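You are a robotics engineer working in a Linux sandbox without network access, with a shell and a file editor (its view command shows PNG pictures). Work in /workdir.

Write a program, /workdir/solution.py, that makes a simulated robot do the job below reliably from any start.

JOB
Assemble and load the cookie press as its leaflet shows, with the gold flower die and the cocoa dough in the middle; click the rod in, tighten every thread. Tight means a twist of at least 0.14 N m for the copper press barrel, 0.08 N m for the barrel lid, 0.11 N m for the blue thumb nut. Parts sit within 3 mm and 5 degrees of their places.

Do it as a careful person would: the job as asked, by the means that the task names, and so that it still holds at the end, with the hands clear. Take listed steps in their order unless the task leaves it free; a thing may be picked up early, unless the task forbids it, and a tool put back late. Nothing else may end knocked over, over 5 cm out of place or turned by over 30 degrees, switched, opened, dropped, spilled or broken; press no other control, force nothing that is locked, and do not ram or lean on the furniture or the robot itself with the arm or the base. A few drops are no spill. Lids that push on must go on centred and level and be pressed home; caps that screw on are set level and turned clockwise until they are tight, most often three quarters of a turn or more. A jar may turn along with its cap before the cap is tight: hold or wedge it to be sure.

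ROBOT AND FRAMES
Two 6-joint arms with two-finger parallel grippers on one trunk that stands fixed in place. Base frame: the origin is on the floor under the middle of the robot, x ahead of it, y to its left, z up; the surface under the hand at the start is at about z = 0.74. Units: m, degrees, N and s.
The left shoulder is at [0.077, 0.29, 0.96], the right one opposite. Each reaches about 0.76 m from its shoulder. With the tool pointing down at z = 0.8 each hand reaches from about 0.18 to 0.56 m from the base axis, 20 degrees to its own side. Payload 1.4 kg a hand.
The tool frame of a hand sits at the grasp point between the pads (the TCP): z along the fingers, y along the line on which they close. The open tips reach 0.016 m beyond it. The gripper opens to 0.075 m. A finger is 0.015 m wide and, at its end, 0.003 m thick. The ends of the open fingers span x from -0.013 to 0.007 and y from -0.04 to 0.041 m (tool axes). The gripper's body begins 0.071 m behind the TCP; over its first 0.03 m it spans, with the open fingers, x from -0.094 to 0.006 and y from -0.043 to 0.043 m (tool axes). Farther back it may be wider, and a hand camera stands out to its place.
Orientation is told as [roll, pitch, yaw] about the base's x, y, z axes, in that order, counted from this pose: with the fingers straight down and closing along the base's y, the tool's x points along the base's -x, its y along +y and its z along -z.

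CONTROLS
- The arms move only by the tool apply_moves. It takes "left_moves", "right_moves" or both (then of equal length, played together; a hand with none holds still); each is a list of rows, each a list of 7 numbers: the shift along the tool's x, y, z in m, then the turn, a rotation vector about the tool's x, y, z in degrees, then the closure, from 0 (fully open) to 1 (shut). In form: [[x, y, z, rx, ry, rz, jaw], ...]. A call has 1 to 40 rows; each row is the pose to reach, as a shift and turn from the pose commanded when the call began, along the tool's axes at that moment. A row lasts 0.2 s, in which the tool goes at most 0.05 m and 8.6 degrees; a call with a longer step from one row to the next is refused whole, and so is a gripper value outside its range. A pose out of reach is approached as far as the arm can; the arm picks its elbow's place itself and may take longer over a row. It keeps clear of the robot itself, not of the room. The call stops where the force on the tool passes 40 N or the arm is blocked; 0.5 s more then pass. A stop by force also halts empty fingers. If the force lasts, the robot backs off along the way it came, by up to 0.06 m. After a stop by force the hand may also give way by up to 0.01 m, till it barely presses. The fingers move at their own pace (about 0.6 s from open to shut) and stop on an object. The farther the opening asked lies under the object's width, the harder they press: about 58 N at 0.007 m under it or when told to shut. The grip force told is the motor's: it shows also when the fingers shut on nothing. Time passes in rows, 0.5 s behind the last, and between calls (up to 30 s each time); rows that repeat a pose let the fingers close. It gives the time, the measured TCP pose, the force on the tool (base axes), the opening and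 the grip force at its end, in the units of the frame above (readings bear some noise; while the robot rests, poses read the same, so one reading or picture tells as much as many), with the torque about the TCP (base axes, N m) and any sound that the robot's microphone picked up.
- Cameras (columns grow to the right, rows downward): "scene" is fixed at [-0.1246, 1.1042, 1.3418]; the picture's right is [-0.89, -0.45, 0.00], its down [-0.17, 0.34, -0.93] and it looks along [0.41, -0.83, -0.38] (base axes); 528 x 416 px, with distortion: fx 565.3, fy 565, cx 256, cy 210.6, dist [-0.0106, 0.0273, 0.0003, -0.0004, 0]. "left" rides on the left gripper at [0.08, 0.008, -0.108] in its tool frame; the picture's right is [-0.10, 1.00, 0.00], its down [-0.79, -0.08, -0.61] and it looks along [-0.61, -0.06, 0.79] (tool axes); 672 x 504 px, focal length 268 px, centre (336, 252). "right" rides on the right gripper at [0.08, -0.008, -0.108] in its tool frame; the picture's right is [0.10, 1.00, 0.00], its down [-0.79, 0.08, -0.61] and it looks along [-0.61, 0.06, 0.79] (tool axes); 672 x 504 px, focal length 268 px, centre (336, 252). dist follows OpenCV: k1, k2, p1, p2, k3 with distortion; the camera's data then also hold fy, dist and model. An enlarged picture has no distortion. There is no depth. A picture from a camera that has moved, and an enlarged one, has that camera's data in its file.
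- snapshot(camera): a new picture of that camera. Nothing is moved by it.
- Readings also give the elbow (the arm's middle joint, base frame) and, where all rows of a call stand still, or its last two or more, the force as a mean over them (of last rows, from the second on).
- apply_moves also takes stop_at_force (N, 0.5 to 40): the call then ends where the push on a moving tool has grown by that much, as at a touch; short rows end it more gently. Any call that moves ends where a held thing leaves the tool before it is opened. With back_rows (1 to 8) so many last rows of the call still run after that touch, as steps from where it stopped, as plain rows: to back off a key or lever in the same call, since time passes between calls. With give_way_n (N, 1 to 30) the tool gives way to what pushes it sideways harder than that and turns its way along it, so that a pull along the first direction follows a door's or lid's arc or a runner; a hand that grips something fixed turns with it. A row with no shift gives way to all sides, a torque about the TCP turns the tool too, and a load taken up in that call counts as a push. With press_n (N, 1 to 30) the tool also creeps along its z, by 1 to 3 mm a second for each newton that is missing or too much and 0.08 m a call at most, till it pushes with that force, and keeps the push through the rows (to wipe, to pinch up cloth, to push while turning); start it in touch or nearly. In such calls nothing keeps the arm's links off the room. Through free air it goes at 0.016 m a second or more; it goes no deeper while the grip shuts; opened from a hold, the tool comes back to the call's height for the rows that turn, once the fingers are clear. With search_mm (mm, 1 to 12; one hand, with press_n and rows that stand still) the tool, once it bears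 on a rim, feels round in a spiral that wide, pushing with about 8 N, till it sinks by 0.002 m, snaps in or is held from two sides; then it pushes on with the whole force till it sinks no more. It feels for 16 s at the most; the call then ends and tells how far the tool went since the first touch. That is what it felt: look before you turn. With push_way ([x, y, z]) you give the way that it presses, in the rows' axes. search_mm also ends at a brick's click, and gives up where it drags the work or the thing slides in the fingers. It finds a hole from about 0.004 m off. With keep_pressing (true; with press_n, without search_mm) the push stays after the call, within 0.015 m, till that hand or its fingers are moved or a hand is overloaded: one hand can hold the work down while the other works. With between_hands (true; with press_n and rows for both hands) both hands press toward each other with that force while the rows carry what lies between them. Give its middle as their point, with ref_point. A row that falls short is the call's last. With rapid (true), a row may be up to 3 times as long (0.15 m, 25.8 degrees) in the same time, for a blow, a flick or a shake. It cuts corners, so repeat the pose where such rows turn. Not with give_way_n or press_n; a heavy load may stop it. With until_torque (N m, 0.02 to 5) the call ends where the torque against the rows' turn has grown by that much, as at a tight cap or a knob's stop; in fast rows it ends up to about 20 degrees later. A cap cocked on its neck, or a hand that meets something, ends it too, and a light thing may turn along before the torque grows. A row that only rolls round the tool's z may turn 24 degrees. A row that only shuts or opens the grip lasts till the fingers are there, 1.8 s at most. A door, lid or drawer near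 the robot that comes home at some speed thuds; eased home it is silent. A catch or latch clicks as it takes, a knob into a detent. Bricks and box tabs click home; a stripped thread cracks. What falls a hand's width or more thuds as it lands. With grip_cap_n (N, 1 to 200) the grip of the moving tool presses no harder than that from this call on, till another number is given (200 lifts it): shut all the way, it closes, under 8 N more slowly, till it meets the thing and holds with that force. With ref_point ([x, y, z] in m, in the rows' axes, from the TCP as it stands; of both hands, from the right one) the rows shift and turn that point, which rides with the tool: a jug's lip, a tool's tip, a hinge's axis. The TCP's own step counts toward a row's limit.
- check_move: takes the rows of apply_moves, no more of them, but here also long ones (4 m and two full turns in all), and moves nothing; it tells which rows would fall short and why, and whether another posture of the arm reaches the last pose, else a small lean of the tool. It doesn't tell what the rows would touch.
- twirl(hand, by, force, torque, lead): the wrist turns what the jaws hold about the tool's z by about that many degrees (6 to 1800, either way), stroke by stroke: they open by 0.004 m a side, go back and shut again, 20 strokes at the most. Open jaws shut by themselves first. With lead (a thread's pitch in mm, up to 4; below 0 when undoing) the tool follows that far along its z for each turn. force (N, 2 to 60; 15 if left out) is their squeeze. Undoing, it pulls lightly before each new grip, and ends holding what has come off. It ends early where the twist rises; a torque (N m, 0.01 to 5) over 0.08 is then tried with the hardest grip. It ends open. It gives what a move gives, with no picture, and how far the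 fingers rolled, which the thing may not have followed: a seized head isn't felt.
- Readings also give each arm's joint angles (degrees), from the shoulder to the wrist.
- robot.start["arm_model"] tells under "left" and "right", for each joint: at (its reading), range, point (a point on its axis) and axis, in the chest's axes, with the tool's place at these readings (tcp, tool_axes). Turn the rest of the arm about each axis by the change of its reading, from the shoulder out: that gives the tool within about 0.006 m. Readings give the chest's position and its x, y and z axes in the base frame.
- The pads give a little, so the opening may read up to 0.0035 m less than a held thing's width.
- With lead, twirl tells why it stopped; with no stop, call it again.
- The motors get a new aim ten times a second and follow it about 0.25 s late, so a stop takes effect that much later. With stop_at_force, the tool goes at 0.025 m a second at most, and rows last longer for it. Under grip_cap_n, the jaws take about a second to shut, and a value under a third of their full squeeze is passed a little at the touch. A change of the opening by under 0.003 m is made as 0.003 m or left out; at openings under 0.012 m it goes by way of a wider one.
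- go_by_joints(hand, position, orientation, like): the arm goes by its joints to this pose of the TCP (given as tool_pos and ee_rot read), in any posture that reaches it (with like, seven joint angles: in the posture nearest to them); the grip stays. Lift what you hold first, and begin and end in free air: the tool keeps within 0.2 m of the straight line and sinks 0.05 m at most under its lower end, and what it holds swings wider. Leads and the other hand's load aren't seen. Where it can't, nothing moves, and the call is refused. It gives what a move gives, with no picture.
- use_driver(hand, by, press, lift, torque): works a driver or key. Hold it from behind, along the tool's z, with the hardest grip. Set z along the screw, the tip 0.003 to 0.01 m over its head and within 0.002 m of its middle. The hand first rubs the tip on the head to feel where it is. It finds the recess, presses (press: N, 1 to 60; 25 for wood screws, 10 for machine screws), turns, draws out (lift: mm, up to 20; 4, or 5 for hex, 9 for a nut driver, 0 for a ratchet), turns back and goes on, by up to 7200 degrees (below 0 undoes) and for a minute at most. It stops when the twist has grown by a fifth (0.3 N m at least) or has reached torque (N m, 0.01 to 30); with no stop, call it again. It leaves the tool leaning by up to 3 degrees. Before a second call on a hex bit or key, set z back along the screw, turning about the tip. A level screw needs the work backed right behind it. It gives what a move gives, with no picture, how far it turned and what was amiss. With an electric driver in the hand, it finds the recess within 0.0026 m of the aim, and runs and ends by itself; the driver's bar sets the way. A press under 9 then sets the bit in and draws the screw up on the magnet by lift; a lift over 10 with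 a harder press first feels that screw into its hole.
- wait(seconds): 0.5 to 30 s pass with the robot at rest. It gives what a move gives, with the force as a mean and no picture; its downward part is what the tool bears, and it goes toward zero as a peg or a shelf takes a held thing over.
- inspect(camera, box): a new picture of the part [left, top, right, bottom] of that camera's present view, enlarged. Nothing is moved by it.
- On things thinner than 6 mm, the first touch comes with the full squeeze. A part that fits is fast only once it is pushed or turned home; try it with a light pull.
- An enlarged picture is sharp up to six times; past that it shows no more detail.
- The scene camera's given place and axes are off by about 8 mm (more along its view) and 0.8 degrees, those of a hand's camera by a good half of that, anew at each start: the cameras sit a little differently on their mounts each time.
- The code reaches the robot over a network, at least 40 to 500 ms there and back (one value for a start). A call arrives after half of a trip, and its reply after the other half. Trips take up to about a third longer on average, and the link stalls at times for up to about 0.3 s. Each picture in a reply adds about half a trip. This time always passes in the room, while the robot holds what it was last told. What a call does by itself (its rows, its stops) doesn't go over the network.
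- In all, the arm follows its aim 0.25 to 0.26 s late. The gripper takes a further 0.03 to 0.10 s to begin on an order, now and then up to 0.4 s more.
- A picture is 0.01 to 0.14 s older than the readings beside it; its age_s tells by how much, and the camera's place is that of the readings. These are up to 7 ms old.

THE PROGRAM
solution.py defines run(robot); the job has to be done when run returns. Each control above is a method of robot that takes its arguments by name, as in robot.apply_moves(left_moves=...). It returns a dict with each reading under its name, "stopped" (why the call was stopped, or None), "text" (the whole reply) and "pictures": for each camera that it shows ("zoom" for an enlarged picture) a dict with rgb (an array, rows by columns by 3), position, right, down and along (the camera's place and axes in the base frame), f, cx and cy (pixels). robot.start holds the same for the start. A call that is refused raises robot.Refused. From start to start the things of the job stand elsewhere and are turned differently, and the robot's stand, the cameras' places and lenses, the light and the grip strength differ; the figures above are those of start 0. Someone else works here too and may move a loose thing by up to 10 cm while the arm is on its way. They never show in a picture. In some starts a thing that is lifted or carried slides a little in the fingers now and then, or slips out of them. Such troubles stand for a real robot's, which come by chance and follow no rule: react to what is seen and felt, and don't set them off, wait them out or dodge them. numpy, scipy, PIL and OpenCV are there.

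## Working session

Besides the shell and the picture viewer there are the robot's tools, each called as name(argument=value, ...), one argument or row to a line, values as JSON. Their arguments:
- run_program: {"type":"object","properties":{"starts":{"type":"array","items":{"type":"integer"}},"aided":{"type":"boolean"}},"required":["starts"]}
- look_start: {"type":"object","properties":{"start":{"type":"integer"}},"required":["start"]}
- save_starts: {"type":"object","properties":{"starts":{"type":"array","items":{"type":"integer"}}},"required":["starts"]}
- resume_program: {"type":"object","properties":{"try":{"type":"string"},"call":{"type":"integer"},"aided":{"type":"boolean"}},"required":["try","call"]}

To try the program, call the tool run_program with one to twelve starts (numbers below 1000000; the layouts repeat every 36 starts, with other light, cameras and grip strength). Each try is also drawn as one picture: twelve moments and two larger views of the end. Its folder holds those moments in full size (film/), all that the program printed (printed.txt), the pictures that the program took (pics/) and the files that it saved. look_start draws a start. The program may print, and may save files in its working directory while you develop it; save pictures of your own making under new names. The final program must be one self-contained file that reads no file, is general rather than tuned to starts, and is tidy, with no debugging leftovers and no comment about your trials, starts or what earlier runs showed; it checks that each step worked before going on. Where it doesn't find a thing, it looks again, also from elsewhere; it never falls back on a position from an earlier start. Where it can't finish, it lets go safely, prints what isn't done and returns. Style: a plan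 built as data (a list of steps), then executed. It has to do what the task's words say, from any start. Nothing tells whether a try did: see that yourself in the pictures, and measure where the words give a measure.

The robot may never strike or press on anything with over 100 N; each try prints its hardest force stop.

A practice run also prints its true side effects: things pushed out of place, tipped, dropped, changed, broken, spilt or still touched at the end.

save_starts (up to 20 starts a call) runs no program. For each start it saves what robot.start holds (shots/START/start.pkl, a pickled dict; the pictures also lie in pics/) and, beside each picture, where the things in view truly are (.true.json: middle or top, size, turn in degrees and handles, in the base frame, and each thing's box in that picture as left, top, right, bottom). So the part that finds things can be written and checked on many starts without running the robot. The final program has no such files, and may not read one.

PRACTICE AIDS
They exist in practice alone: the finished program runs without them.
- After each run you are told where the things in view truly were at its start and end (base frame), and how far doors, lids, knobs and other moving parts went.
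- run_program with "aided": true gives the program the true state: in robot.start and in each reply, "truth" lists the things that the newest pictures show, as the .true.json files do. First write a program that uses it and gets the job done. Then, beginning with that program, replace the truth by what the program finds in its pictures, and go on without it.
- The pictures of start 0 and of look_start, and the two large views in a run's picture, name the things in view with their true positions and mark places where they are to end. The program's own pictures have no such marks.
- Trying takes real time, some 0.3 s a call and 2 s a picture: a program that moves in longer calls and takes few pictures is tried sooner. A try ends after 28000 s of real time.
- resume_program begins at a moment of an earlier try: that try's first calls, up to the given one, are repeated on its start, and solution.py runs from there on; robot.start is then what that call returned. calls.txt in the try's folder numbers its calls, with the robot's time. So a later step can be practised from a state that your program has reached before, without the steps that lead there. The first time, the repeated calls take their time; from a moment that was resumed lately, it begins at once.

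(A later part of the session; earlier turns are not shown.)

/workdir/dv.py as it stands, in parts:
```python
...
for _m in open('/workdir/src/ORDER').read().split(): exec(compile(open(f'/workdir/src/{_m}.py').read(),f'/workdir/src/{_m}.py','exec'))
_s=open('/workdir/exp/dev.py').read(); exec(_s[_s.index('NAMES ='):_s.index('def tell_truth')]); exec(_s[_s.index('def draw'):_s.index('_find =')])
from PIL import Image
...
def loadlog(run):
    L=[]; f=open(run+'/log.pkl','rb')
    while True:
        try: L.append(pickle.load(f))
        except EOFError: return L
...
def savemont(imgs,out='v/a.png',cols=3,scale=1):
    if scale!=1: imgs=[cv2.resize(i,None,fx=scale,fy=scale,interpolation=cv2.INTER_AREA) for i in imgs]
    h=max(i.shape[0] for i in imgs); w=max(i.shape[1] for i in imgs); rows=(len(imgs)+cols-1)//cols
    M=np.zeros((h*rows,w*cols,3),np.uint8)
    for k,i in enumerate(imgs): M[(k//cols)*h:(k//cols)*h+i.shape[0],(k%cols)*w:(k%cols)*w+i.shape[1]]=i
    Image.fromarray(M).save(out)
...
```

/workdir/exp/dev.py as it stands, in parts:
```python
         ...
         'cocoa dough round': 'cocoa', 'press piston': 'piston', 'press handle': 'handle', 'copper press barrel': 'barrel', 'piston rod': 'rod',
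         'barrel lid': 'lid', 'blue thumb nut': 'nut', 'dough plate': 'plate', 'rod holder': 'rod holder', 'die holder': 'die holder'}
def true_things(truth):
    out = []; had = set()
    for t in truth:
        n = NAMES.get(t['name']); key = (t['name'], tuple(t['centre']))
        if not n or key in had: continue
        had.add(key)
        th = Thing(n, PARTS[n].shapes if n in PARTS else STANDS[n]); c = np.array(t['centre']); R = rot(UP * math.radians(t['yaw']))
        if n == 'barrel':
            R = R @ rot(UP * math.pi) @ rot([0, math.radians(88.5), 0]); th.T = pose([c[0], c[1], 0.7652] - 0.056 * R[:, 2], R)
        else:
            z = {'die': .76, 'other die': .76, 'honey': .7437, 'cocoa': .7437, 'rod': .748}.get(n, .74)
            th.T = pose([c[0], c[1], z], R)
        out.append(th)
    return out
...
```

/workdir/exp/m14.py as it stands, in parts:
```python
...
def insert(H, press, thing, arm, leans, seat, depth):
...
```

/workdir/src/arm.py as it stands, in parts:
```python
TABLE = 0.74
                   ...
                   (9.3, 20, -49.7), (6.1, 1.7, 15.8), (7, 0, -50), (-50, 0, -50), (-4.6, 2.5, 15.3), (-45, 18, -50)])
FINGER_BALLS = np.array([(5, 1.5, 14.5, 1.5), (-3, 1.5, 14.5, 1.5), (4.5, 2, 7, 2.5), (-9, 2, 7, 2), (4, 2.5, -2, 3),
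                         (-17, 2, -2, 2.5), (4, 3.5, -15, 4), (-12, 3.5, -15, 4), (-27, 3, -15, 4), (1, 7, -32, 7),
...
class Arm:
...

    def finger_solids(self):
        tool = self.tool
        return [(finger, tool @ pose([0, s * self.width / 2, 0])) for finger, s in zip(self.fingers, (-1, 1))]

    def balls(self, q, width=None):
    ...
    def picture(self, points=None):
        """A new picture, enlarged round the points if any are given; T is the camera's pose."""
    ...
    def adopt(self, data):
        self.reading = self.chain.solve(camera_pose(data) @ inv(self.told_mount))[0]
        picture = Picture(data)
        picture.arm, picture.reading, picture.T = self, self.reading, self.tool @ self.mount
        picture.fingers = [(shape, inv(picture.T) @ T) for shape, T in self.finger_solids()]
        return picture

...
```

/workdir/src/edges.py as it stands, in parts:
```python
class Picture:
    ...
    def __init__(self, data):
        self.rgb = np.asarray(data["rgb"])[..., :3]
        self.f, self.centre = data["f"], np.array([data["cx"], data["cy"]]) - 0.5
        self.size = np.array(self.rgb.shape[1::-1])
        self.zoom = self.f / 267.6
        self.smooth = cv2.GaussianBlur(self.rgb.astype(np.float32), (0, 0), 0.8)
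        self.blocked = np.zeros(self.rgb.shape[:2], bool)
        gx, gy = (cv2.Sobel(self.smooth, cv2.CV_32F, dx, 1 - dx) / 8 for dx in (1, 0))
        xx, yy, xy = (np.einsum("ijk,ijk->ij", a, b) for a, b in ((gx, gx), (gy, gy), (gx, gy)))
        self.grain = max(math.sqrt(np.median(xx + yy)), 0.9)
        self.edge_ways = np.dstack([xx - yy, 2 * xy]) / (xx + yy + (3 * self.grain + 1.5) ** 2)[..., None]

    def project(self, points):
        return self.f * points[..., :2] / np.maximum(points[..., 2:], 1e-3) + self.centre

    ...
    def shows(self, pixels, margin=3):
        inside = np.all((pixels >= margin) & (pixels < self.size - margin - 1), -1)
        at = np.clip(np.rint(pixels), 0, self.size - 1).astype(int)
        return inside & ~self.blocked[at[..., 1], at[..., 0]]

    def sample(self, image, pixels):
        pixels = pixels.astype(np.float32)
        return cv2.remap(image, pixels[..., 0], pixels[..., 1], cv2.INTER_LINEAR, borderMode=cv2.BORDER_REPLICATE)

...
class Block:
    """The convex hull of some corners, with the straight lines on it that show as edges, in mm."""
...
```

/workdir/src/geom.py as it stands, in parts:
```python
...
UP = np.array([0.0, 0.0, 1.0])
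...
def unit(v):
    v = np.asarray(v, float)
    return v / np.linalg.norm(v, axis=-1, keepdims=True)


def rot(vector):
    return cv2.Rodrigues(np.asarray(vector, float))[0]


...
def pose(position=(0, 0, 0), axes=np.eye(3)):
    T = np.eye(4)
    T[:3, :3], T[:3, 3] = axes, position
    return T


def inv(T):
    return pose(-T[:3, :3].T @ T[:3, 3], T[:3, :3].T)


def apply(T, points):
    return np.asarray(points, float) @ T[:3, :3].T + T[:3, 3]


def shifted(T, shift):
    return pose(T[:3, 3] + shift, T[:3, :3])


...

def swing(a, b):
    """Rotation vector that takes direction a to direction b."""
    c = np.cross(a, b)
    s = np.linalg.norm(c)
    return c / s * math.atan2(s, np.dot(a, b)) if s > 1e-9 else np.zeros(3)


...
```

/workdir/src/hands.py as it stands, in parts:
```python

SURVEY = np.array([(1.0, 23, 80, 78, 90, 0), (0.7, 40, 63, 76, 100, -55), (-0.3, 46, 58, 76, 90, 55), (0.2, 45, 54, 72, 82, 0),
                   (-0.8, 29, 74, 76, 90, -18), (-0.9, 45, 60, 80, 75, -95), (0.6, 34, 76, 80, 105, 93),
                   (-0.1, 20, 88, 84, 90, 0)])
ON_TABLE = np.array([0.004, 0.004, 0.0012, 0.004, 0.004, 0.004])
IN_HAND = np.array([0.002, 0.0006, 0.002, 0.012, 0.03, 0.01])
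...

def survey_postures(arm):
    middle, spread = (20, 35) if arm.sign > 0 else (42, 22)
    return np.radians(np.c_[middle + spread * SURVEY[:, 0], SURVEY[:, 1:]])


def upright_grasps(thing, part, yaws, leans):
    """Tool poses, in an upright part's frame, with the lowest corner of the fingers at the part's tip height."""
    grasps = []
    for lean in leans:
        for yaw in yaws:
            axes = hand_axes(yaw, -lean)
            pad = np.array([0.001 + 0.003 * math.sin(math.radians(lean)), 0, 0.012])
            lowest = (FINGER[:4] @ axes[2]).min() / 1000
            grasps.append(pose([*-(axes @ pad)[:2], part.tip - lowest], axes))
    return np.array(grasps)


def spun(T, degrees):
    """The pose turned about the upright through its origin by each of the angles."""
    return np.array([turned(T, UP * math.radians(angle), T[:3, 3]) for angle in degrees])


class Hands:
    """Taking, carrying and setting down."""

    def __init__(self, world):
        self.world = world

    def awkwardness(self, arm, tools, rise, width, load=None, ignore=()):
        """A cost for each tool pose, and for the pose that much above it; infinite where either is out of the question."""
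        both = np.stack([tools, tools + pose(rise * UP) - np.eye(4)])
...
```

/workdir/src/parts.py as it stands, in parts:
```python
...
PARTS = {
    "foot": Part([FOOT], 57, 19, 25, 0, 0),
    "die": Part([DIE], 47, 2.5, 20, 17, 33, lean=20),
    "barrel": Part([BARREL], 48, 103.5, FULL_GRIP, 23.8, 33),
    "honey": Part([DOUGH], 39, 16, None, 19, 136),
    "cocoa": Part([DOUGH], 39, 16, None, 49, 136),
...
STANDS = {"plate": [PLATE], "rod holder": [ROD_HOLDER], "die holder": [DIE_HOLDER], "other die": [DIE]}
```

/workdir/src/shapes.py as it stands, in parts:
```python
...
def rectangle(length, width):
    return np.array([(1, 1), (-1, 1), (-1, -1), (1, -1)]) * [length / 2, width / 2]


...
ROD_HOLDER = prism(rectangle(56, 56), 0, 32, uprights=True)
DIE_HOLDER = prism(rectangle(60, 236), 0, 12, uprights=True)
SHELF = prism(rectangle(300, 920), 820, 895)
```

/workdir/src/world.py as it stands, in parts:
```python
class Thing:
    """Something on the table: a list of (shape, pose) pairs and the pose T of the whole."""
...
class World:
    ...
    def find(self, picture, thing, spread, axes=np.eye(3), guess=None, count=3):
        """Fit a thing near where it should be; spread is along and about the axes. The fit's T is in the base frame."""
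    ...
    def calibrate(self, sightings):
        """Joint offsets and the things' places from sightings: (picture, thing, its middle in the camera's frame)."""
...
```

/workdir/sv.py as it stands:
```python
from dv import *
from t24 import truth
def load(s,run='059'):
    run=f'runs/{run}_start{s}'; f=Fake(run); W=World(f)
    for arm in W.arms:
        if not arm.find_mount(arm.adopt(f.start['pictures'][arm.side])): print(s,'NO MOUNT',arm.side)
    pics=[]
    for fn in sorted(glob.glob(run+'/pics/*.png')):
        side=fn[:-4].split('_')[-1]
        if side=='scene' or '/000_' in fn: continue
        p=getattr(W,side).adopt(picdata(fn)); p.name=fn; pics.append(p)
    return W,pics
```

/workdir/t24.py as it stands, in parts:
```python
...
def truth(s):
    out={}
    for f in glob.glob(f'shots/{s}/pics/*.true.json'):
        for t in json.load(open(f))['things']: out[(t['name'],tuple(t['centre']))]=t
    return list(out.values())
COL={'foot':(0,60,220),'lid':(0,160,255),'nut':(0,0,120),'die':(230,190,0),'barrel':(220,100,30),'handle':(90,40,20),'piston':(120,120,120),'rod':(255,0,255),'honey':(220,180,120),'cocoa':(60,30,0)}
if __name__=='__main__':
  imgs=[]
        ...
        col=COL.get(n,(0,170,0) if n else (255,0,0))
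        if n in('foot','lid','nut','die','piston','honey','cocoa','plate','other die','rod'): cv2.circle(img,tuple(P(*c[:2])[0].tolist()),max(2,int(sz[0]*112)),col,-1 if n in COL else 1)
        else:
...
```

View /workdir/v/a.png

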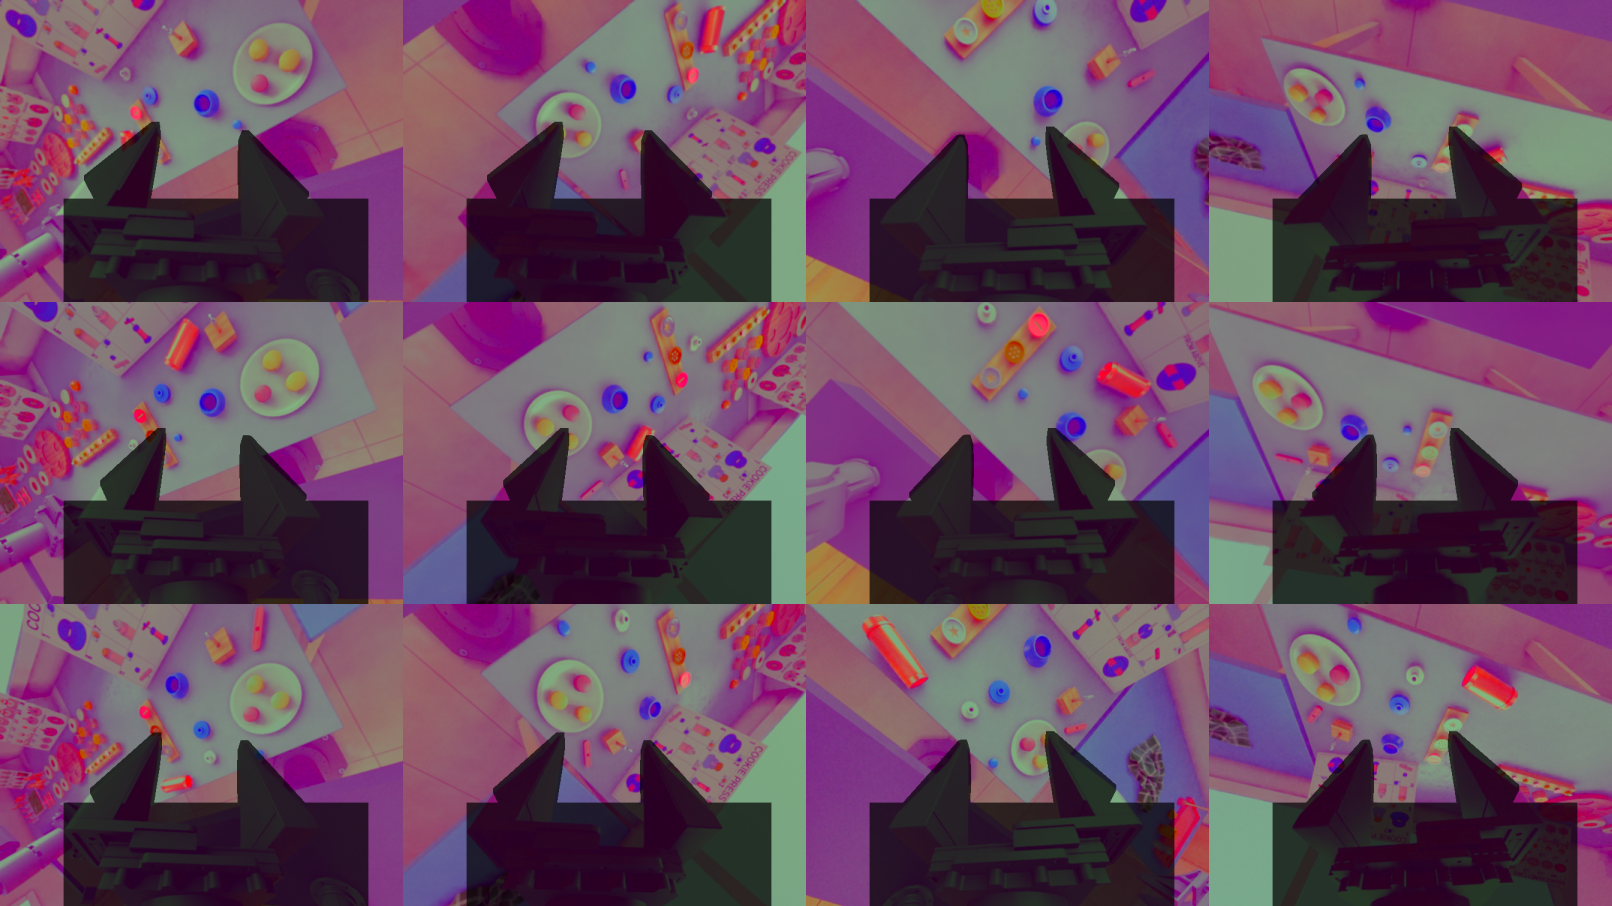

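```bash
cd /workdir && cat > src/sight.py <<'E'


CELL = 0.003
GRID = np.dstack(np.meshgrid(np.arange(0.12, 0.9, CELL), np.arange(-0.42, 0.68, CELL), indexing="ij"))


def over(value, limit, softness=0.06):
    return 0.5 + 0.5 * np.tanh((value - limit) / softness)


def from_above(picture, height):
    """The picture laid on a level plane: colours (red/green, blue/green, brightness; logs, the table's taken off) and weights."""
    if height not in picture.maps:
        points = np.dstack([GRID, np.full(GRID.shape[:2], TABLE + height)])
        seen = apply(inv(picture.T), points)
        pixels = picture.project(seen)
        shown = picture.shows(pixels) & (seen[..., 2] > 0.03) & ~picture.hides(pixels)
        far = np.linalg.norm(seen, axis=-1)
        weight = shown * ((picture.T[2, 3] - TABLE) / far) ** 3 * 0.3 / far
        r, g, b = np.moveaxis(np.log(picture.sample(picture.smooth, pixels) + 8), -1, 0)
        colour = np.dstack([r - g, b - g, (r + g + b) / 3])
        middle = shown & (np.abs(GRID - [0.43, 0.15]) < [0.17, 0.28]).all(-1)
        colour -= np.median(colour[middle], 0) if middle.sum() > 300 else np.nan
        picture.maps[height] = np.nan_to_num(colour).astype(np.float32), (weight * np.isfinite(colour[..., 0])).astype(np.float32)
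    return picture.maps[height]


def colour_map(pictures, height, test):
    """How far each cell passes a colour test, over all the pictures, and how well it was seen."""
    maps = [from_above(picture, height) for picture in pictures]
    weight = sum(w for _, w in maps)
    return sum(test(*np.moveaxis(colour, -1, 0)) * w for colour, w in maps) / (weight + 1e-3), weight


def patches(pictures, look, count, near=None):
    """Level poses (best first) at which a patch of the look's colour and size stands out from what is round it."""
    share, _ = colour_map(pictures, look.height, look.colour)
    length, width = look.size
    half = int((length / 2 + 0.02) / CELL)
    offsets = np.dstack(np.mgrid[-half:half + 1, -half:half + 1]) * CELL
    yaws = np.radians(np.arange(0, 180, 10 if length > width else 180))
    scores = []
    for yaw in yaws:
        along, across = np.moveaxis(np.abs(offsets @ rot(yaw * UP)[:2, :2]), -1, 0)
        out = np.hypot(np.maximum(along - (length - width) / 2, 0), across) - width / 2
        inside, rim = out < -0.001, (out > 0.004) & (out < 0.016)
        scores.append(cv2.filter2D(share, -1, (inside / inside.sum() - look.apart * rim / rim.sum()).astype(np.float32)))
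    best, way = np.max(scores, 0), np.argmax(scores, 0)
    if near is not None:
        best[np.linalg.norm(GRID - near[0][:2], axis=-1) > near[1]] = 0
    found = []
    while len(found) < count and best.max() > 0.2:
        at = np.unravel_index(best.argmax(), best.shape)
        found.append((pose([*GRID[at], TABLE], rot(yaws[way[at]] * UP)), best[at]))
        best[np.linalg.norm(GRID - GRID[at], axis=-1) < 0.4 * length + 0.01] = 0
    return found
E
python3 - <<'E'
import re
s=open('/workdir/src/edges.py').read()
s=s.replace("""        self.blocked = np.zeros(self.rgb.shape[:2], bool)
""","""        self.maps = {}
""").replace("""        inside = np.all((pixels >= margin) & (pixels < self.size - margin - 1), -1)
        at = np.clip(np.rint(pixels), 0, self.size - 1).astype(int)
        return inside & ~self.blocked[at[..., 1], at[..., 0]]
""","""        return np.all((pixels >= margin) & (pixels < self.size - margin - 1), -1)

    def hides(self, pixels):
        \"\"\"Which pixels show the camera's own hand.\"\"\"
        mask = np.zeros(self.rgb.shape[:2], np.uint8)
        for shape, T in self.hand:
            cv2.fillConvexPoly(mask, cv2.convexHull(np.int32(self.project(apply(T, shape.corners)))), 1)
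        return self.sample(cv2.dilate(mask, np.ones((9, 9), np.uint8)), pixels) > 0
""")
open('/workdir/src/edges.py','w').write(s)
s=open('/workdir/src/arm.py').read()
s=s.replace("def finger_solids(self):","def hand_solids(self):").replace("""for finger, s in zip(self.fingers, (-1, 1))]
""","""for finger, s in zip(self.fingers, (-1, 1))] + [(PALM, tool)]
""").replace("picture.fingers = [(shape, inv(picture.T) @ T) for shape, T in self.finger_solids()]","picture.hand = [(shape, inv(picture.T) @ T) for shape, T in self.hand_solids()]")
s=s.replace("FINGER_BALLS = np","PALM = Block([(x, y, z) for x in (-94, 9) for y in (-50, 50) for z in (-62, -125)])\nFINGER_BALLS = np",1)
open('/workdir/src/arm.py','w').write(s)
s=open('/workdir/src/world.py').read()
s=s.replace("picture.fingers","picture.hand").replace("finger_solids","hand_solids")
open('/workdir/src/world.py','w').write(s)
E
echo "geom edges shapes arm parts sight world hands" > src/ORDER
cat > t28.py <<'E'
from sv import *
class Look:
    def __init__(s,colour,size,height,apart=1): s.colour,s.size,s.height,s.apart=colour,np.array(size)/1000,height/1000,apart
blue=lambda r,b,l: over(b-r,0.5); white=lambda r,b,l: over(l,0.22)*over(b-r,-0.5)
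LOOKS={'foot':Look(blue,(80,80),12),'lid':Look(blue,(56,56),12),'nut':Look(blue,(27,27),12),'piston':Look(white,(41,41),12),'plate':Look(lambda r,b,l: 1-over(-l,-0.2)*over(b-r,-0.5),(166,166),12)}
for s in map(int,sys.argv[1:]):
    t0=time.time(); W,pics=load(s); tr={t.name:t for t in true_things(truth(s))}; t1=time.time()
    rows={}
    for n,look in LOOKS.items():
        th=Thing(n,PARTS[n].shapes if n in PARTS else STANDS[n])
        for k,p in enumerate(pics):
            for T,sc in patches([p],look,2):
                th.T=T; way=unit(T[:3,3]-p.T[:3,3]); d=np.linalg.norm(T[:3,3]-p.T[:3,3]); side=unit(np.cross(way,UP))
                f=W.find(p,th,[0.004,0.004,0.06*d,0.04,0.04,0.04],np.array([side,np.cross(way,side),way]).T)
                if f: rows.setdefault(n,[]).append((np.linalg.norm(f.T[:2,3]-tr[n].T[:2,3])<0.05,sc,f.support,f.seen*1000,f.doubt,d))
    print(s,'load %.1f fits %.1f'%(t1-t0,time.time()-t1))
    for n,r in rows.items():
        r=np.array(r); g=r[:,0]>0
        print(' ',n,'good',g.sum(),'score',np.percentile(r[g,1],[10,50]),'sup',np.percentile(r[g,2],[10,50,90]),'| bad',(~g).sum(),'score',np.sort(r[~g,1])[-2:],'sup',np.sort(r[~g,2])[-3:])
E
python3 t28.py 1 2 6
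```

```text
1 load 0.9 fits 6.0
  foot good 22 score [0.37 0.6 ] sup [0.67 0.76 0.79] | bad 19 score [0.56 0.56] sup [0.59 0.65 0.71]
  lid good 11 score [0.61 0.86] sup [0.7  0.76 0.78] | bad 31 score [0.7 0.7] sup [0.51 0.53 0.7 ]
  nut good 16 score [0.7  0.77] sup [0.75 0.8  0.82] | bad 31 score [0.79 0.84] sup [0.59 0.63 0.66]
  piston good 18 score [0.49 0.57] sup [0.65 0.68 0.73] | bad 30 score [0.89 0.94] sup [0.63 0.64 0.64]
  plate good 9 score [0.29 0.35] sup [0.7  0.73 0.79] | bad 38 score [0.49 0.49] sup [0.44 0.45 0.49]
2 load 0.9 fits 6.0
  foot good 27 score [0.32 0.73] sup [0.49 0.7  0.74] | bad 18 score [0.63 0.66] sup [0.55 0.55 0.56]
  lid good 9 score [0.46 0.79] sup [0.67 0.71 0.77] | bad 39 score [0.71 0.74] sup [0.45 0.48 0.51]
  nut good 19 score [0.75 0.82] sup [0.69 0.78 0.81] | bad 29 score [0.8  0.83] sup [0.49 0.53 0.6 ]Traceback (most recent call last):
  File "/workdir/t28.py", line 19, in <module>
    print(' ',n,'good',g.sum(),'score',np.percentile(r[g,1],[10,50]),'sup',np.percentile(r[g,2],[10,50,90]),'| bad',(~g).sum(),'score',np.sort(r[~g,1])[-2:],'sup',np.sort(r[~g,2])[-3:])
                                       ~~~~~~~~~~~~~^^^^^^^^^^^^^^^^
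    return _quantile_unchecked(
        a, q, axis, out, overwrite_input, method, keepdims, weights)
    return _ureduce(a,
                    func=_quantile_ureduce_func,
    ...<5 lines>...
                    overwrite_input=overwrite_input,
                    method=method)
    r = func(a, **kwargs)
    result = _quantile(arr,
                       quantiles=q,
    ...<2 lines>...
                       out=out,
                       weights=wgt)
    slices_having_nans = np.isnan(arr[-1, ...])
                                  ~~~^^^^^^^^^
IndexError: index -1 is out of bounds for axis 0 with size 0
```

```bash
cd /workdir && cat > t29.py <<'E'
from sv import *
class Look:
    def __init__(s,colour,size,height,apart=1): s.colour,s.size,s.height,s.apart=colour,np.array(size)/1000,height/1000,apart
blue=lambda r,b,l: over(b-r,0.5)
LOOKS={'foot':Look(blue,(80,80),12),'lid':Look(blue,(56,56),12),'nut':Look(blue,(27,27),12)}
def stage1(W,pics):
    S=[]
    for n,look in LOOKS.items():
        th=Thing(n,PARTS[n].shapes); rows=[]
        for p in pics:
            for T,sc in patches([p],look,2):
                th.T=T; way=unit(T[:3,3]-p.T[:3,3]); d=np.linalg.norm(T[:3,3]-p.T[:3,3]); side=unit(np.cross(way,UP))
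                f=W.find(p,th,[0.004,0.004,0.06*d,0.04,0.04,0.04],np.array([side,np.cross(way,side),way]).T,count=2)
                if f and f.support>0.55: rows.append((p,f,sc*(f.support-0.5)))
        at=np.array([f.T[:2,3] for _,f,_ in rows]); near=np.linalg.norm(at[:,None]-at,axis=-1)<0.045
        k=(near@[w for *_,w in rows]).argmax(); th.T=pose([*np.median(at[near[k]],0),TABLE])
        S+=[(p,th,apply(inv(p.T),th.middle(f.T))) for (p,f,_),ok in zip(rows,near[k]) if ok]; W.things.append(th)
    return S,W.calibrate(S)
def align(A,B):
    a,b=A-A.mean(0),B-B.mean(0); th=math.atan2((a[:,0]*b[:,1]-a[:,1]*b[:,0]).sum(),(a*b).sum()); R=rot(th*UP); return pose(np.r_[B.mean(0),0]-R@np.r_[A.mean(0),0],R)
if __name__=='__main__':
  ims=[]; stats={}
  for s in map(int,sys.argv[1:]):
    W,pics=load(s); tr=true_things(truth(s)); S,res=stage1(W,pics)
    A=np.array([[t for t in tr if t.name==m.name][0].T[:2,3] for m in W.things]); B=np.array([m.T[:2,3] for m in W.things]); X=align(A,B)
    print(s,len(S),'res %.2f'%res,((B-A)*1000).round().ravel(),(apply(X,np.c_[A,np.zeros(3)])[:,:2]-B).ravel()*1000,np.degrees(W.left.offsets).round(1),np.degrees(W.right.offsets).round(1))
    for p in pics: p.maps={}
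    m=np.dstack([colour_map(pics,0.012,f)[0] for f in (lambda r,b,l:r,lambda r,b,l:l*0.7,lambda r,b,l:b)])
    ims.append((128+150*m[::-1,::-1]).clip(0,255).astype(np.uint8))
    for t in tr:
        h={'barrel':0.03,'rod holder':0.03,'die':0.024,'other die':0.024,'honey':0.028,'cocoa':0.028,'die holder':0.018}.get(t.name,0.012)
        m=np.dstack([colour_map(pics,h,f)[0] for f in (lambda r,b,l:r,lambda r,b,l:b,lambda r,b,l:l)])
        P={'barrel':[0,0,0.056],'handle':[0.025,0,0],'rod holder':[0.016,0.016,0],'die holder':[0,0.04,0],'plate':[0,0.07,0],'foot':[0.033,0,0],'lid':[0.02,0,0],'piston':[0.014,0,0],'die':[0.016,0,0],'other die':[0.016,0,0]}.get(t.name,[0,0,0])
        c=apply(X@t.T,P); i,j=np.rint((c[:2]-GRID[0,0])/CELL).astype(int); v=m[i,j]
        stats.setdefault(t.name+('R' if t.name=='other die' and v[0]>0.4 else ''),[]).append(v)
  for n,v in stats.items(): v=np.array(v); print(n,'min',v.min(0),'med',np.median(v,0),'max',v.max(0))
  savemont(ims,cols=4)
E
python3 t29.py 1 2 3 4 5 6 7 8 9 10 11 12
```

```text
1 47 res 0.33 [ 7. -2.  6. -0.  6. -3.] [-0.42  0.46  0.16 -1.57  0.26  1.11] [-0.5 -0.  -1.2 -0.2 -1.  -0.7] [-1.1 -0.  -0.7  0.7 -1.2 -2. ]
2 51 res 0.39 [ -1.  -9.   4. -13.  -2.  -6.] [ 0.12  0.02 -0.26 -0.2   0.13  0.17] [ 0.9 -0.3 -0.7 -0.3 -0.6 -0.8] [-2.3  0.1 -0.2  4.  -0.8  0.9]
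3 65 res 0.37 [-4.  2. -4.  2. -2.  2.] [ 0.4   0.17  0.15 -0.64 -0.55  0.47] [-0.6  0.5 -1.1  2.   0.1  0.5] [-0.4  0.1 -0.5  1.  -1.5 -1.4]
4 58 res 0.38 [-4.  6. -5.  6. -4.  7.] [-0.1   0.89  0.34 -0.27 -0.23 -0.62] [-0.6 -0.5 -0.2  1.9  1.  -3.5] [-0.1  0.3 -0.7  0.4 -1.1  3.9]
5 40 res 0.35 [-7. -7. -6. -2. -8. -5.] [-0.07  0.04 -0.04 -1.56  0.11  1.52] [ 0.8 -0.5  0.3  0.2  0.5 -3.1] [-0.4 -0.4  0.2  1.7  1.1 -2.1]
6 57 res 0.41 [-21.   1. -22.   3. -23.   3.] [-0.26  0.66 -0.16  0.12  0.42 -0.78] [-0.8  0.5 -0.5  6.2  0.   1.5] [-0.2  0.2 -0.   4.6 -1.4 -2.8]
7 56 res 0.37 [ 5. 10.  6.  6.  4.  7.] [ 0.44 -0.11 -0.2   0.53 -0.24 -0.42] [-2.   0.4 -1.1  1.5 -0.6 -1. ] [ 1.5  0.3 -1.2 -1.6  1.8  1.6]
8 50 res 0.35 [-11.   0. -14.   1. -10.   0.] [-0.92  0.14  0.77 -0.85  0.16  0.71] [-1.   0.8 -1.5  4.  -2.5 -3.7] [-0.2  0.2 -0.5  2.5 -0.7 -1.3]
9 58 res 0.30 [-7. -2. -5. -1. -7. -0.] [ 0.53  0.91 -0.82  0.15  0.3  -1.06] [-0.2  0.  -0.4  1.7 -0.3 -0.3] [ 0.5  0.2 -0.4  1.   0.8 -4. ]
10 55 res 0.39 [ 23. -25.  23. -17.  16. -12.] [-0.26 -0.21 -0.76 -0.36  1.03  0.56] [ 3.4  0.1 -1.8 -5.1  3.7  4.9] [-3.4 -0.2 -0.2  0.3  0.  -1.2]
11 50 res 0.39 [-1. -1. -1. -5. -2. -4.] [-0.01 -0.21  0.38 -0.03 -0.37  0.24] [-0.3  0.1 -0.6  0.5 -1.3  1.4] [-2.   0.6 -0.7  2.8 -1.9  2.9]
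12 60 res 0.33 [ -6.   5. -11.   7.  -6.   7.] [-0.37  0.14  0.19 -0.77  0.17  0.63] [-0.6  0.5 -1.3  2.7  0.5 -0.8] [-0.1  0.2 -0.8  1.3 -1.5  0.7]
foot min [-0.43  0.34 -0.93] med [-0.35  0.39 -0.65] max [-0.28  0.43 -0.58]
die min [ 0.12 -0.91 -0.48] med [ 0.2  -0.78 -0.22] max [ 0.27 -0.47  0.06]
honey min [ 0.05 -0.45  0.08] med [ 0.17 -0.41  0.18] max [ 0.22 -0.23  0.28]
cocoa min [ 0.26 -0.18 -0.68] med [ 0.3  -0.13 -0.58] max [ 0.35 -0.11 -0.48]
piston min [ 0.   -0.05 -0.17] med [ 0.04 -0.03  0.28] max [ 0.05 -0.01  0.54]
handle min [ 0.19 -0.34 -0.58] med [ 0.32 -0.15 -0.37] max [ 0.46 -0.08 -0.14]
barrel min [ 0.21 -0.46 -0.67] med [ 0.55 -0.41 -0.48] max [ 0.57 -0.2   0.16]
rod min [ 0.2  -0.36 -0.25] med [ 0.25 -0.34 -0.1 ] max [ 0.27 -0.28 -0.03]
lid min [-0.46  0.19 -0.36] med [-0.35  0.39 -0.25] max [-0.11  0.44  0.12]
nut min [-0.51  0.27 -0.43] med [-0.42  0.42 -0.27] max [-0.22  0.44 -0.09]
plate min [ 0.05 -0.2   0.  ] med [ 0.08 -0.11  0.08] max [ 0.12 -0.08  0.14]
other die min [ 0.03 -0.04 -0.13] med [ 0.04 -0.01  0.09] max [0.06 0.01 0.2 ]
die holder min [ 0.21 -0.34 -0.24] med [ 0.24 -0.31 -0.17] max [ 0.25 -0.28 -0.01]
rod holder min [ 0.15 -0.32 -0.14] med [ 0.23 -0.29 -0.1 ] max [ 0.24 -0.24 -0.03]
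other dieR min [ 0.72 -0.26 -0.72] med [ 0.87 -0.19 -0.42] max [ 1.01 -0.16 -0.25]
```

View /workdir/v/a.png

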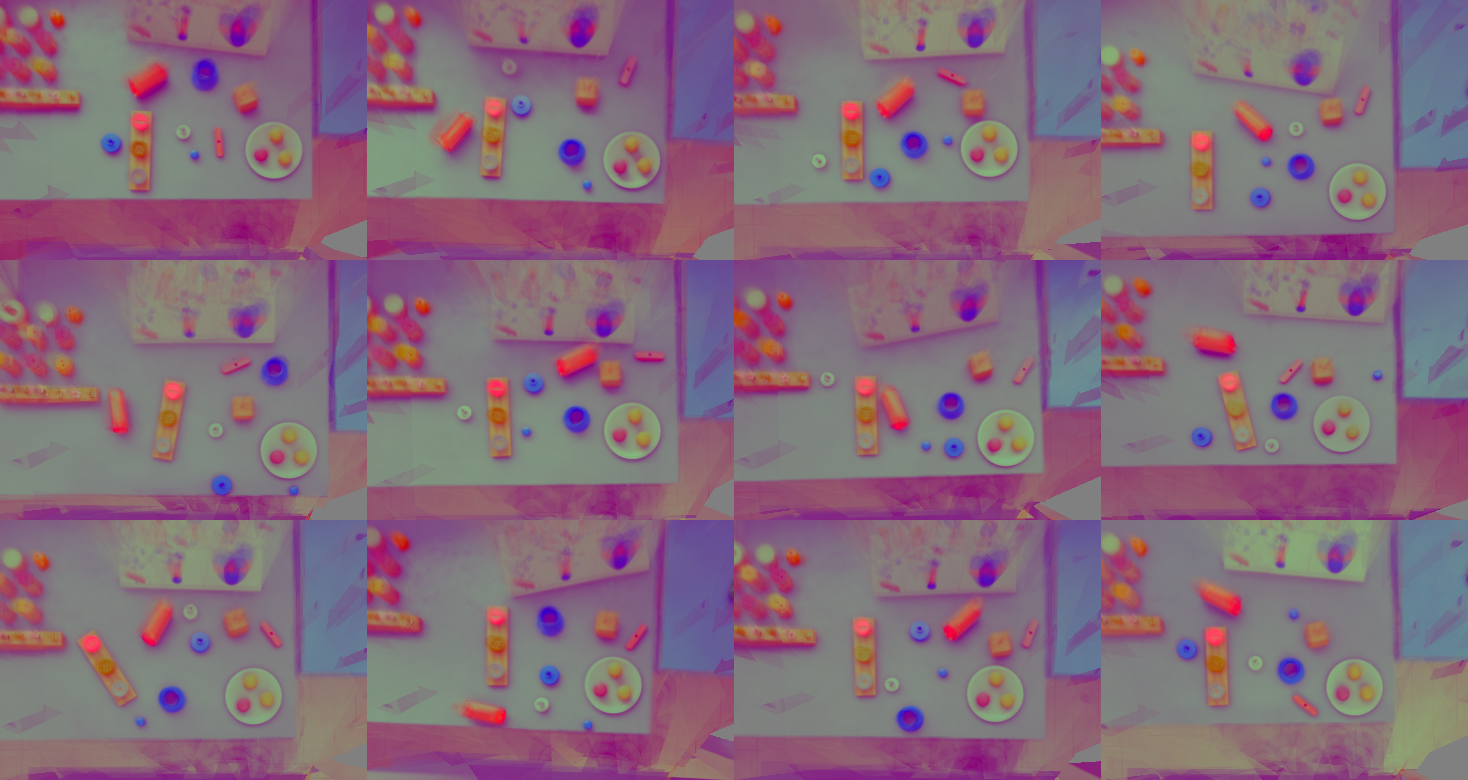

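```bash
cd /workdir && cat > t30.py <<'E'
from t29 import *
ims=[]
for s in (1,2,4,7,10,12):
    W,pics=load(s); stage1(W,pics)
    for p in pics: p.maps={}
    m=colour_map(pics,0.0,lambda r,b,l:r-b)[0]
    ims.append(cv2.applyColorMap((128+500*m[::-1,::-1]).clip(0,255).astype(np.uint8),cv2.COLORMAP_JET)[...,::-1])
    m=colour_map(pics,0.0,lambda r,b,l:over(0.07-abs(r-b),0,0.02)*over(l,-0.7))[0]
    ims.append(np.dstack([(255*m[::-1,::-1]).astype(np.uint8)]*3))
savemont(ims,cols=4)
E
python3 t30.py; grep -h -o '"name": "[a-z ]*leaflet[^}]*}' shots/*/pics/*.true.json runs/*/calls.txt | head -5; python3 - <<'E'
import glob,pickle,sys
sys.path.insert(0,'/workdir')
from dv import loadlog
seen=set()
for r in ['runs/011_start0','runs/058_start0']:
    for e in loadlog(r):
        if e[1]!='note':
            for t in e[3].get('truth') or []:
                if t['name'] not in seen and ('leaf' in t['name'] or 'holder' in t['name'] or 'card' in t['name']): seen.add(t['name']); print(t)
E
```

```text
{'name': 'rod holder', 'centre': [0.506, -0.034, 0.756], 'size': [0.056, 0.056, 0.032], 'yaw': -83.0, 'tilt': 0, 'foot_top_z': [0.74, 0.772]}
{'name': 'die holder', 'centre': [0.393, 0.33, 0.75], 'size': [0.06, 0.236, 0.02], 'yaw': -88.0, 'tilt': 0, 'foot_top_z': [0.74, 0.76]}
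{'name': 'cookie press leaflet', 'centre': [0.75, 0.137, 0.873], 'size': [0.42, 0.193, 0.265], 'yaw': -85.0, 'tilt': 0, 'foot_top_z': [0.74, 1.005]}
```

View /workdir/v/a.png

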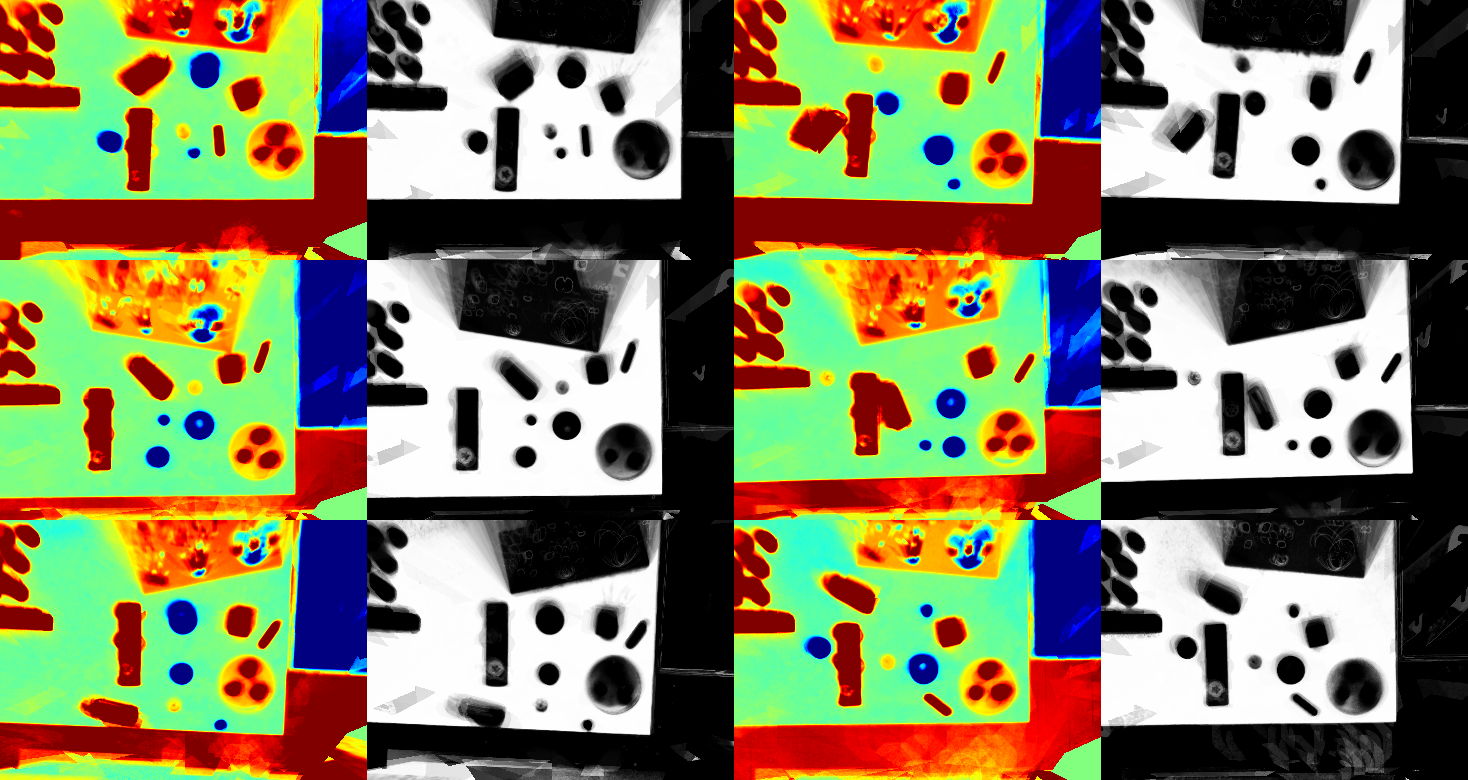

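```bash
cd /workdir && cat >> src/sight.py <<'E'


class Look:
    """How a thing shows from above: a test of its colour, its size and the height it shows at (mm), and the ways it may lie."""

    def __init__(self, colour, size, height, lies=(np.eye(4),), apart=1.0):
        self.colour, self.lies, self.apart = colour, lies, apart
        self.size, self.height = np.array(size) / 1000, height / 1000


def blue(r, b, light):
    return over(b - r, 0.45)


def wooden(r, b, light):
    return over(r - b, 0.35) * over(-r, -0.36)


def bare(r, b, light):
    return over(-abs(r - b), -0.07, 0.02) * over(light, -0.7)


def lying(radius, length, slope):
    """The two ways in which a round thing lies along x, with its own x down."""
    flat = pose([0, 0, radius], rot([0, math.radians(90 - slope), 0])) @ pose([0, 0, -length / 2])
    return flat, pose(axes=rot(math.pi * UP)) @ flat


LOOKS = {
    "foot": Look(blue, (80, 80), 12),
    "lid": Look(blue, (56, 56), 12),
    "nut": Look(blue, (27, 27), 12),
    "die holder": Look(lambda r, b, light: over(r - b, 0.35), (244, 60), 18),
    "die": Look(lambda r, b, light: over(-b - r, 0.3), (47, 47), 25),
    "plate": Look(lambda r, b, light: over(r - b, 0.1, 0.04) * np.clip(1 + 1.5 * light, 0, 1), (166, 166), 12),
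    "cocoa": Look(lambda r, b, light: over(r, 0.19) * over(-light, 0.22, 0.1), (39, 39), 25),
    "honey": Look(lambda r, b, light: over(-b, 0.22) * over(light, -0.15, 0.1), (39, 39), 25),
    "barrel": Look(lambda r, b, light: over(r, 0.33) * over(-b, 0.22), (118, 50), 25, lying(0.0252, 0.112, 1.5)),
    "rod holder": Look(wooden, (62, 62), 25, spun(np.eye(4), (0, 30, 60))),
    "handle": Look(lambda r, b, light: over(r, 0.17) * over(-light, 0.05, 0.1), (88, 20), 12),
    "piston": Look(lambda r, b, light: np.clip(0.5 + 1.5 * light, -1, 1.5) * over(-abs(r - b), -0.2), (41, 41), 12),
}
E
python3 - <<'E'
s=open('/workdir/src/hands.py').read()
a=s.index('def spun(T'); b=s.index('class Hands')
sp=s[a:b]; s=s[:a]+s[b:]
a=s.index('SURVEY = '); b=s.index('ON_TABLE =')
s=s[:a]+s[b:]
a=s.index('def survey_postures'); b=s.index('def upright_grasps')
s=s[:a]+s[b:]
open('/workdir/src/hands.py','w').write(s)
g=open('/workdir/src/geom.py').read()
g=g.replace('def swing(a, b):',sp+'def swing(a, b):')
open('/workdir/src/geom.py','w').write(g)
s=open('/workdir/src/shapes.py').read()
s=s.replace("rectangle(60, 236), 0, 12","rectangle(236, 60), 0, 12")
open('/workdir/src/shapes.py','w').write(s)
s=open('/workdir/exp/dev.py').read()
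s=s.replace("            th.T = pose([c[0], c[1], z], R)","            th.T = pose([c[0], c[1], z], R @ rot(UP * math.pi / 2) if n == 'die holder' else R)")
open('/workdir/exp/dev.py','w').write(s)
E
cat > t31.py <<'E'
from t29 import *
import dv
LOOKS=dv.LOOKS
def views(pics,th,T,n):
    i,j=np.clip(np.rint((T[:2,3]-GRID[0,0])/CELL).astype(int),0,np.array(GRID.shape[:2])-1)
    w=[from_above(p,0.012)[1][max(i-8,0):i+9,max(j-8,0):j+9].min() for p in pics]
    return [pics[k] for k in np.argsort(w)[::-1][:n] if w[k]>0]
if __name__=='__main__':
 R={}
 for s in map(int,sys.argv[1:]):
    W,pics=load(s); tr=true_things(truth(s)); stage1(W,pics)
    A=np.array([[t for t in tr if t.name==m.name][0].T[:2,3] for m in W.things]); B=np.array([m.T[:2,3] for m in W.things]); X=align(A,B); W.things=[]
    for p in pics: p.maps={}
    for n,look in LOOKS.items():
        th=Thing(n,PARTS[n].shapes if n in PARTS else STANDS[n]); z={'die':0.02,'honey':0.0037,'cocoa':0.0037}.get(n,0)
        for rank,(T0,sc) in enumerate(patches(pics,look,4)):
            best=[]
            for lie in look.lies:
                th.T=shifted(T0@lie,z*UP)
                F=[W.find(p,th,[.003,.003,.0015,.01,.01,.12],count=1) for p in views(pics,th,T0,5)]; F=[f for f in F if f]
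                ok=any(np.linalg.norm(apply(X,t.middle())[:2]-T0[:2,3])<0.015 and (n!='barrel' or t.T[:3,2]@th.T[:3,2]>0.9) for t in tr if t.name==n)
                best.append((ok,s,rank,sc,np.mean([f.merit for f in F]) if F else 0))
            R.setdefault(n,[]).extend(best if n=='barrel' else [max(best,key=lambda b:b[4])])
 for n,r in R.items():
    r=np.array(r); g=r[:,0]>0; k=np.argsort((r[:,4]+0.3*r[:,3])[~g])[-3:]
    print(n,'good',g.sum(),'maxrank',r[g,2].max(),'score',np.percentile(r[g,3],[0,50]),'merit',np.percentile(r[g,4],[0,50]),'| bad',r[~g][k][:,[1,3,4]].tolist().__repr__()[:0],r[~g][k][:,[1,3,4]].ravel())
E
time python3 t31.py 1 2 3 4 5 6 7 8 9 10 11 12
```

```text
foot good 12 maxrank 0.0 score [0.65 0.71] merit [0.65 0.71] | bad  [4.   0.53 0.32 1.   0.51 0.33 6.   0.47 0.37]
lid good 12 maxrank 0.0 score [0.47 0.92] merit [0.67 0.72] | bad  [ 3.    0.43  0.25 11.    0.45  0.29  8.    0.46  0.28]
nut good 12 maxrank 0.0 score [0.77 0.82] merit [0.65 0.74] | bad  [9.   0.64 0.32 1.   0.51 0.38 8.   0.68 0.35]
die holder good 11 maxrank 2.0 score [0.58 0.68] merit [0.45 0.66] | bad  [11.    0.68  0.56  8.    0.71  0.61  5.    0.7   0.69]
die good 12 maxrank 2.0 score [0.52 0.74] merit [0.58 0.65] | bad  [7.   0.58 0.58 8.   0.69 0.63 8.   0.74 0.69]
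plate good 12 maxrank 1.0 score [0.25 0.45] merit [0.37 0.61] | bad  [ 6.    0.23  0.32 11.    0.24  0.34 11.    0.29  0.34]
cocoa good 12 maxrank 0.0 score [0.82 0.87] merit [0.86 0.95] | bad  [ 9.    0.49  0.59 10.    0.7   0.53  5.    0.51  0.59]
honey good 24 maxrank 1.0 score [0.57 0.9 ] merit [0.73 0.85] | bad  [11.    0.78  0.61  9.    0.6   0.69  4.    0.78  0.69]
barrel good 12 maxrank 1.0 score [0.52 0.68] merit [0.51 0.73] | bad  [3.   0.77 0.57 1.   0.79 0.59 8.   0.65 0.63]
rod holder good 9 maxrank 0.0 score [0.61 0.65] merit [0.51 0.83] | bad  [2.   0.62 0.82 3.   0.64 0.86 5.   0.77 0.9 ]
handle good 12 maxrank 2.0 score [0.5  0.81] merit [0.77 0.84] | bad  [ 1.    0.57  0.46  4.    0.61  0.5  11.    0.52  0.54]
piston good 9 maxrank 3.0 score [0.41 0.47] merit [0.67 0.73] | bad  [9.   0.47 0.44 4.   0.47 0.44 6.   0.55 0.42]
real	1m32.561s
user	1m32.397s
sys	0m0.486s
```

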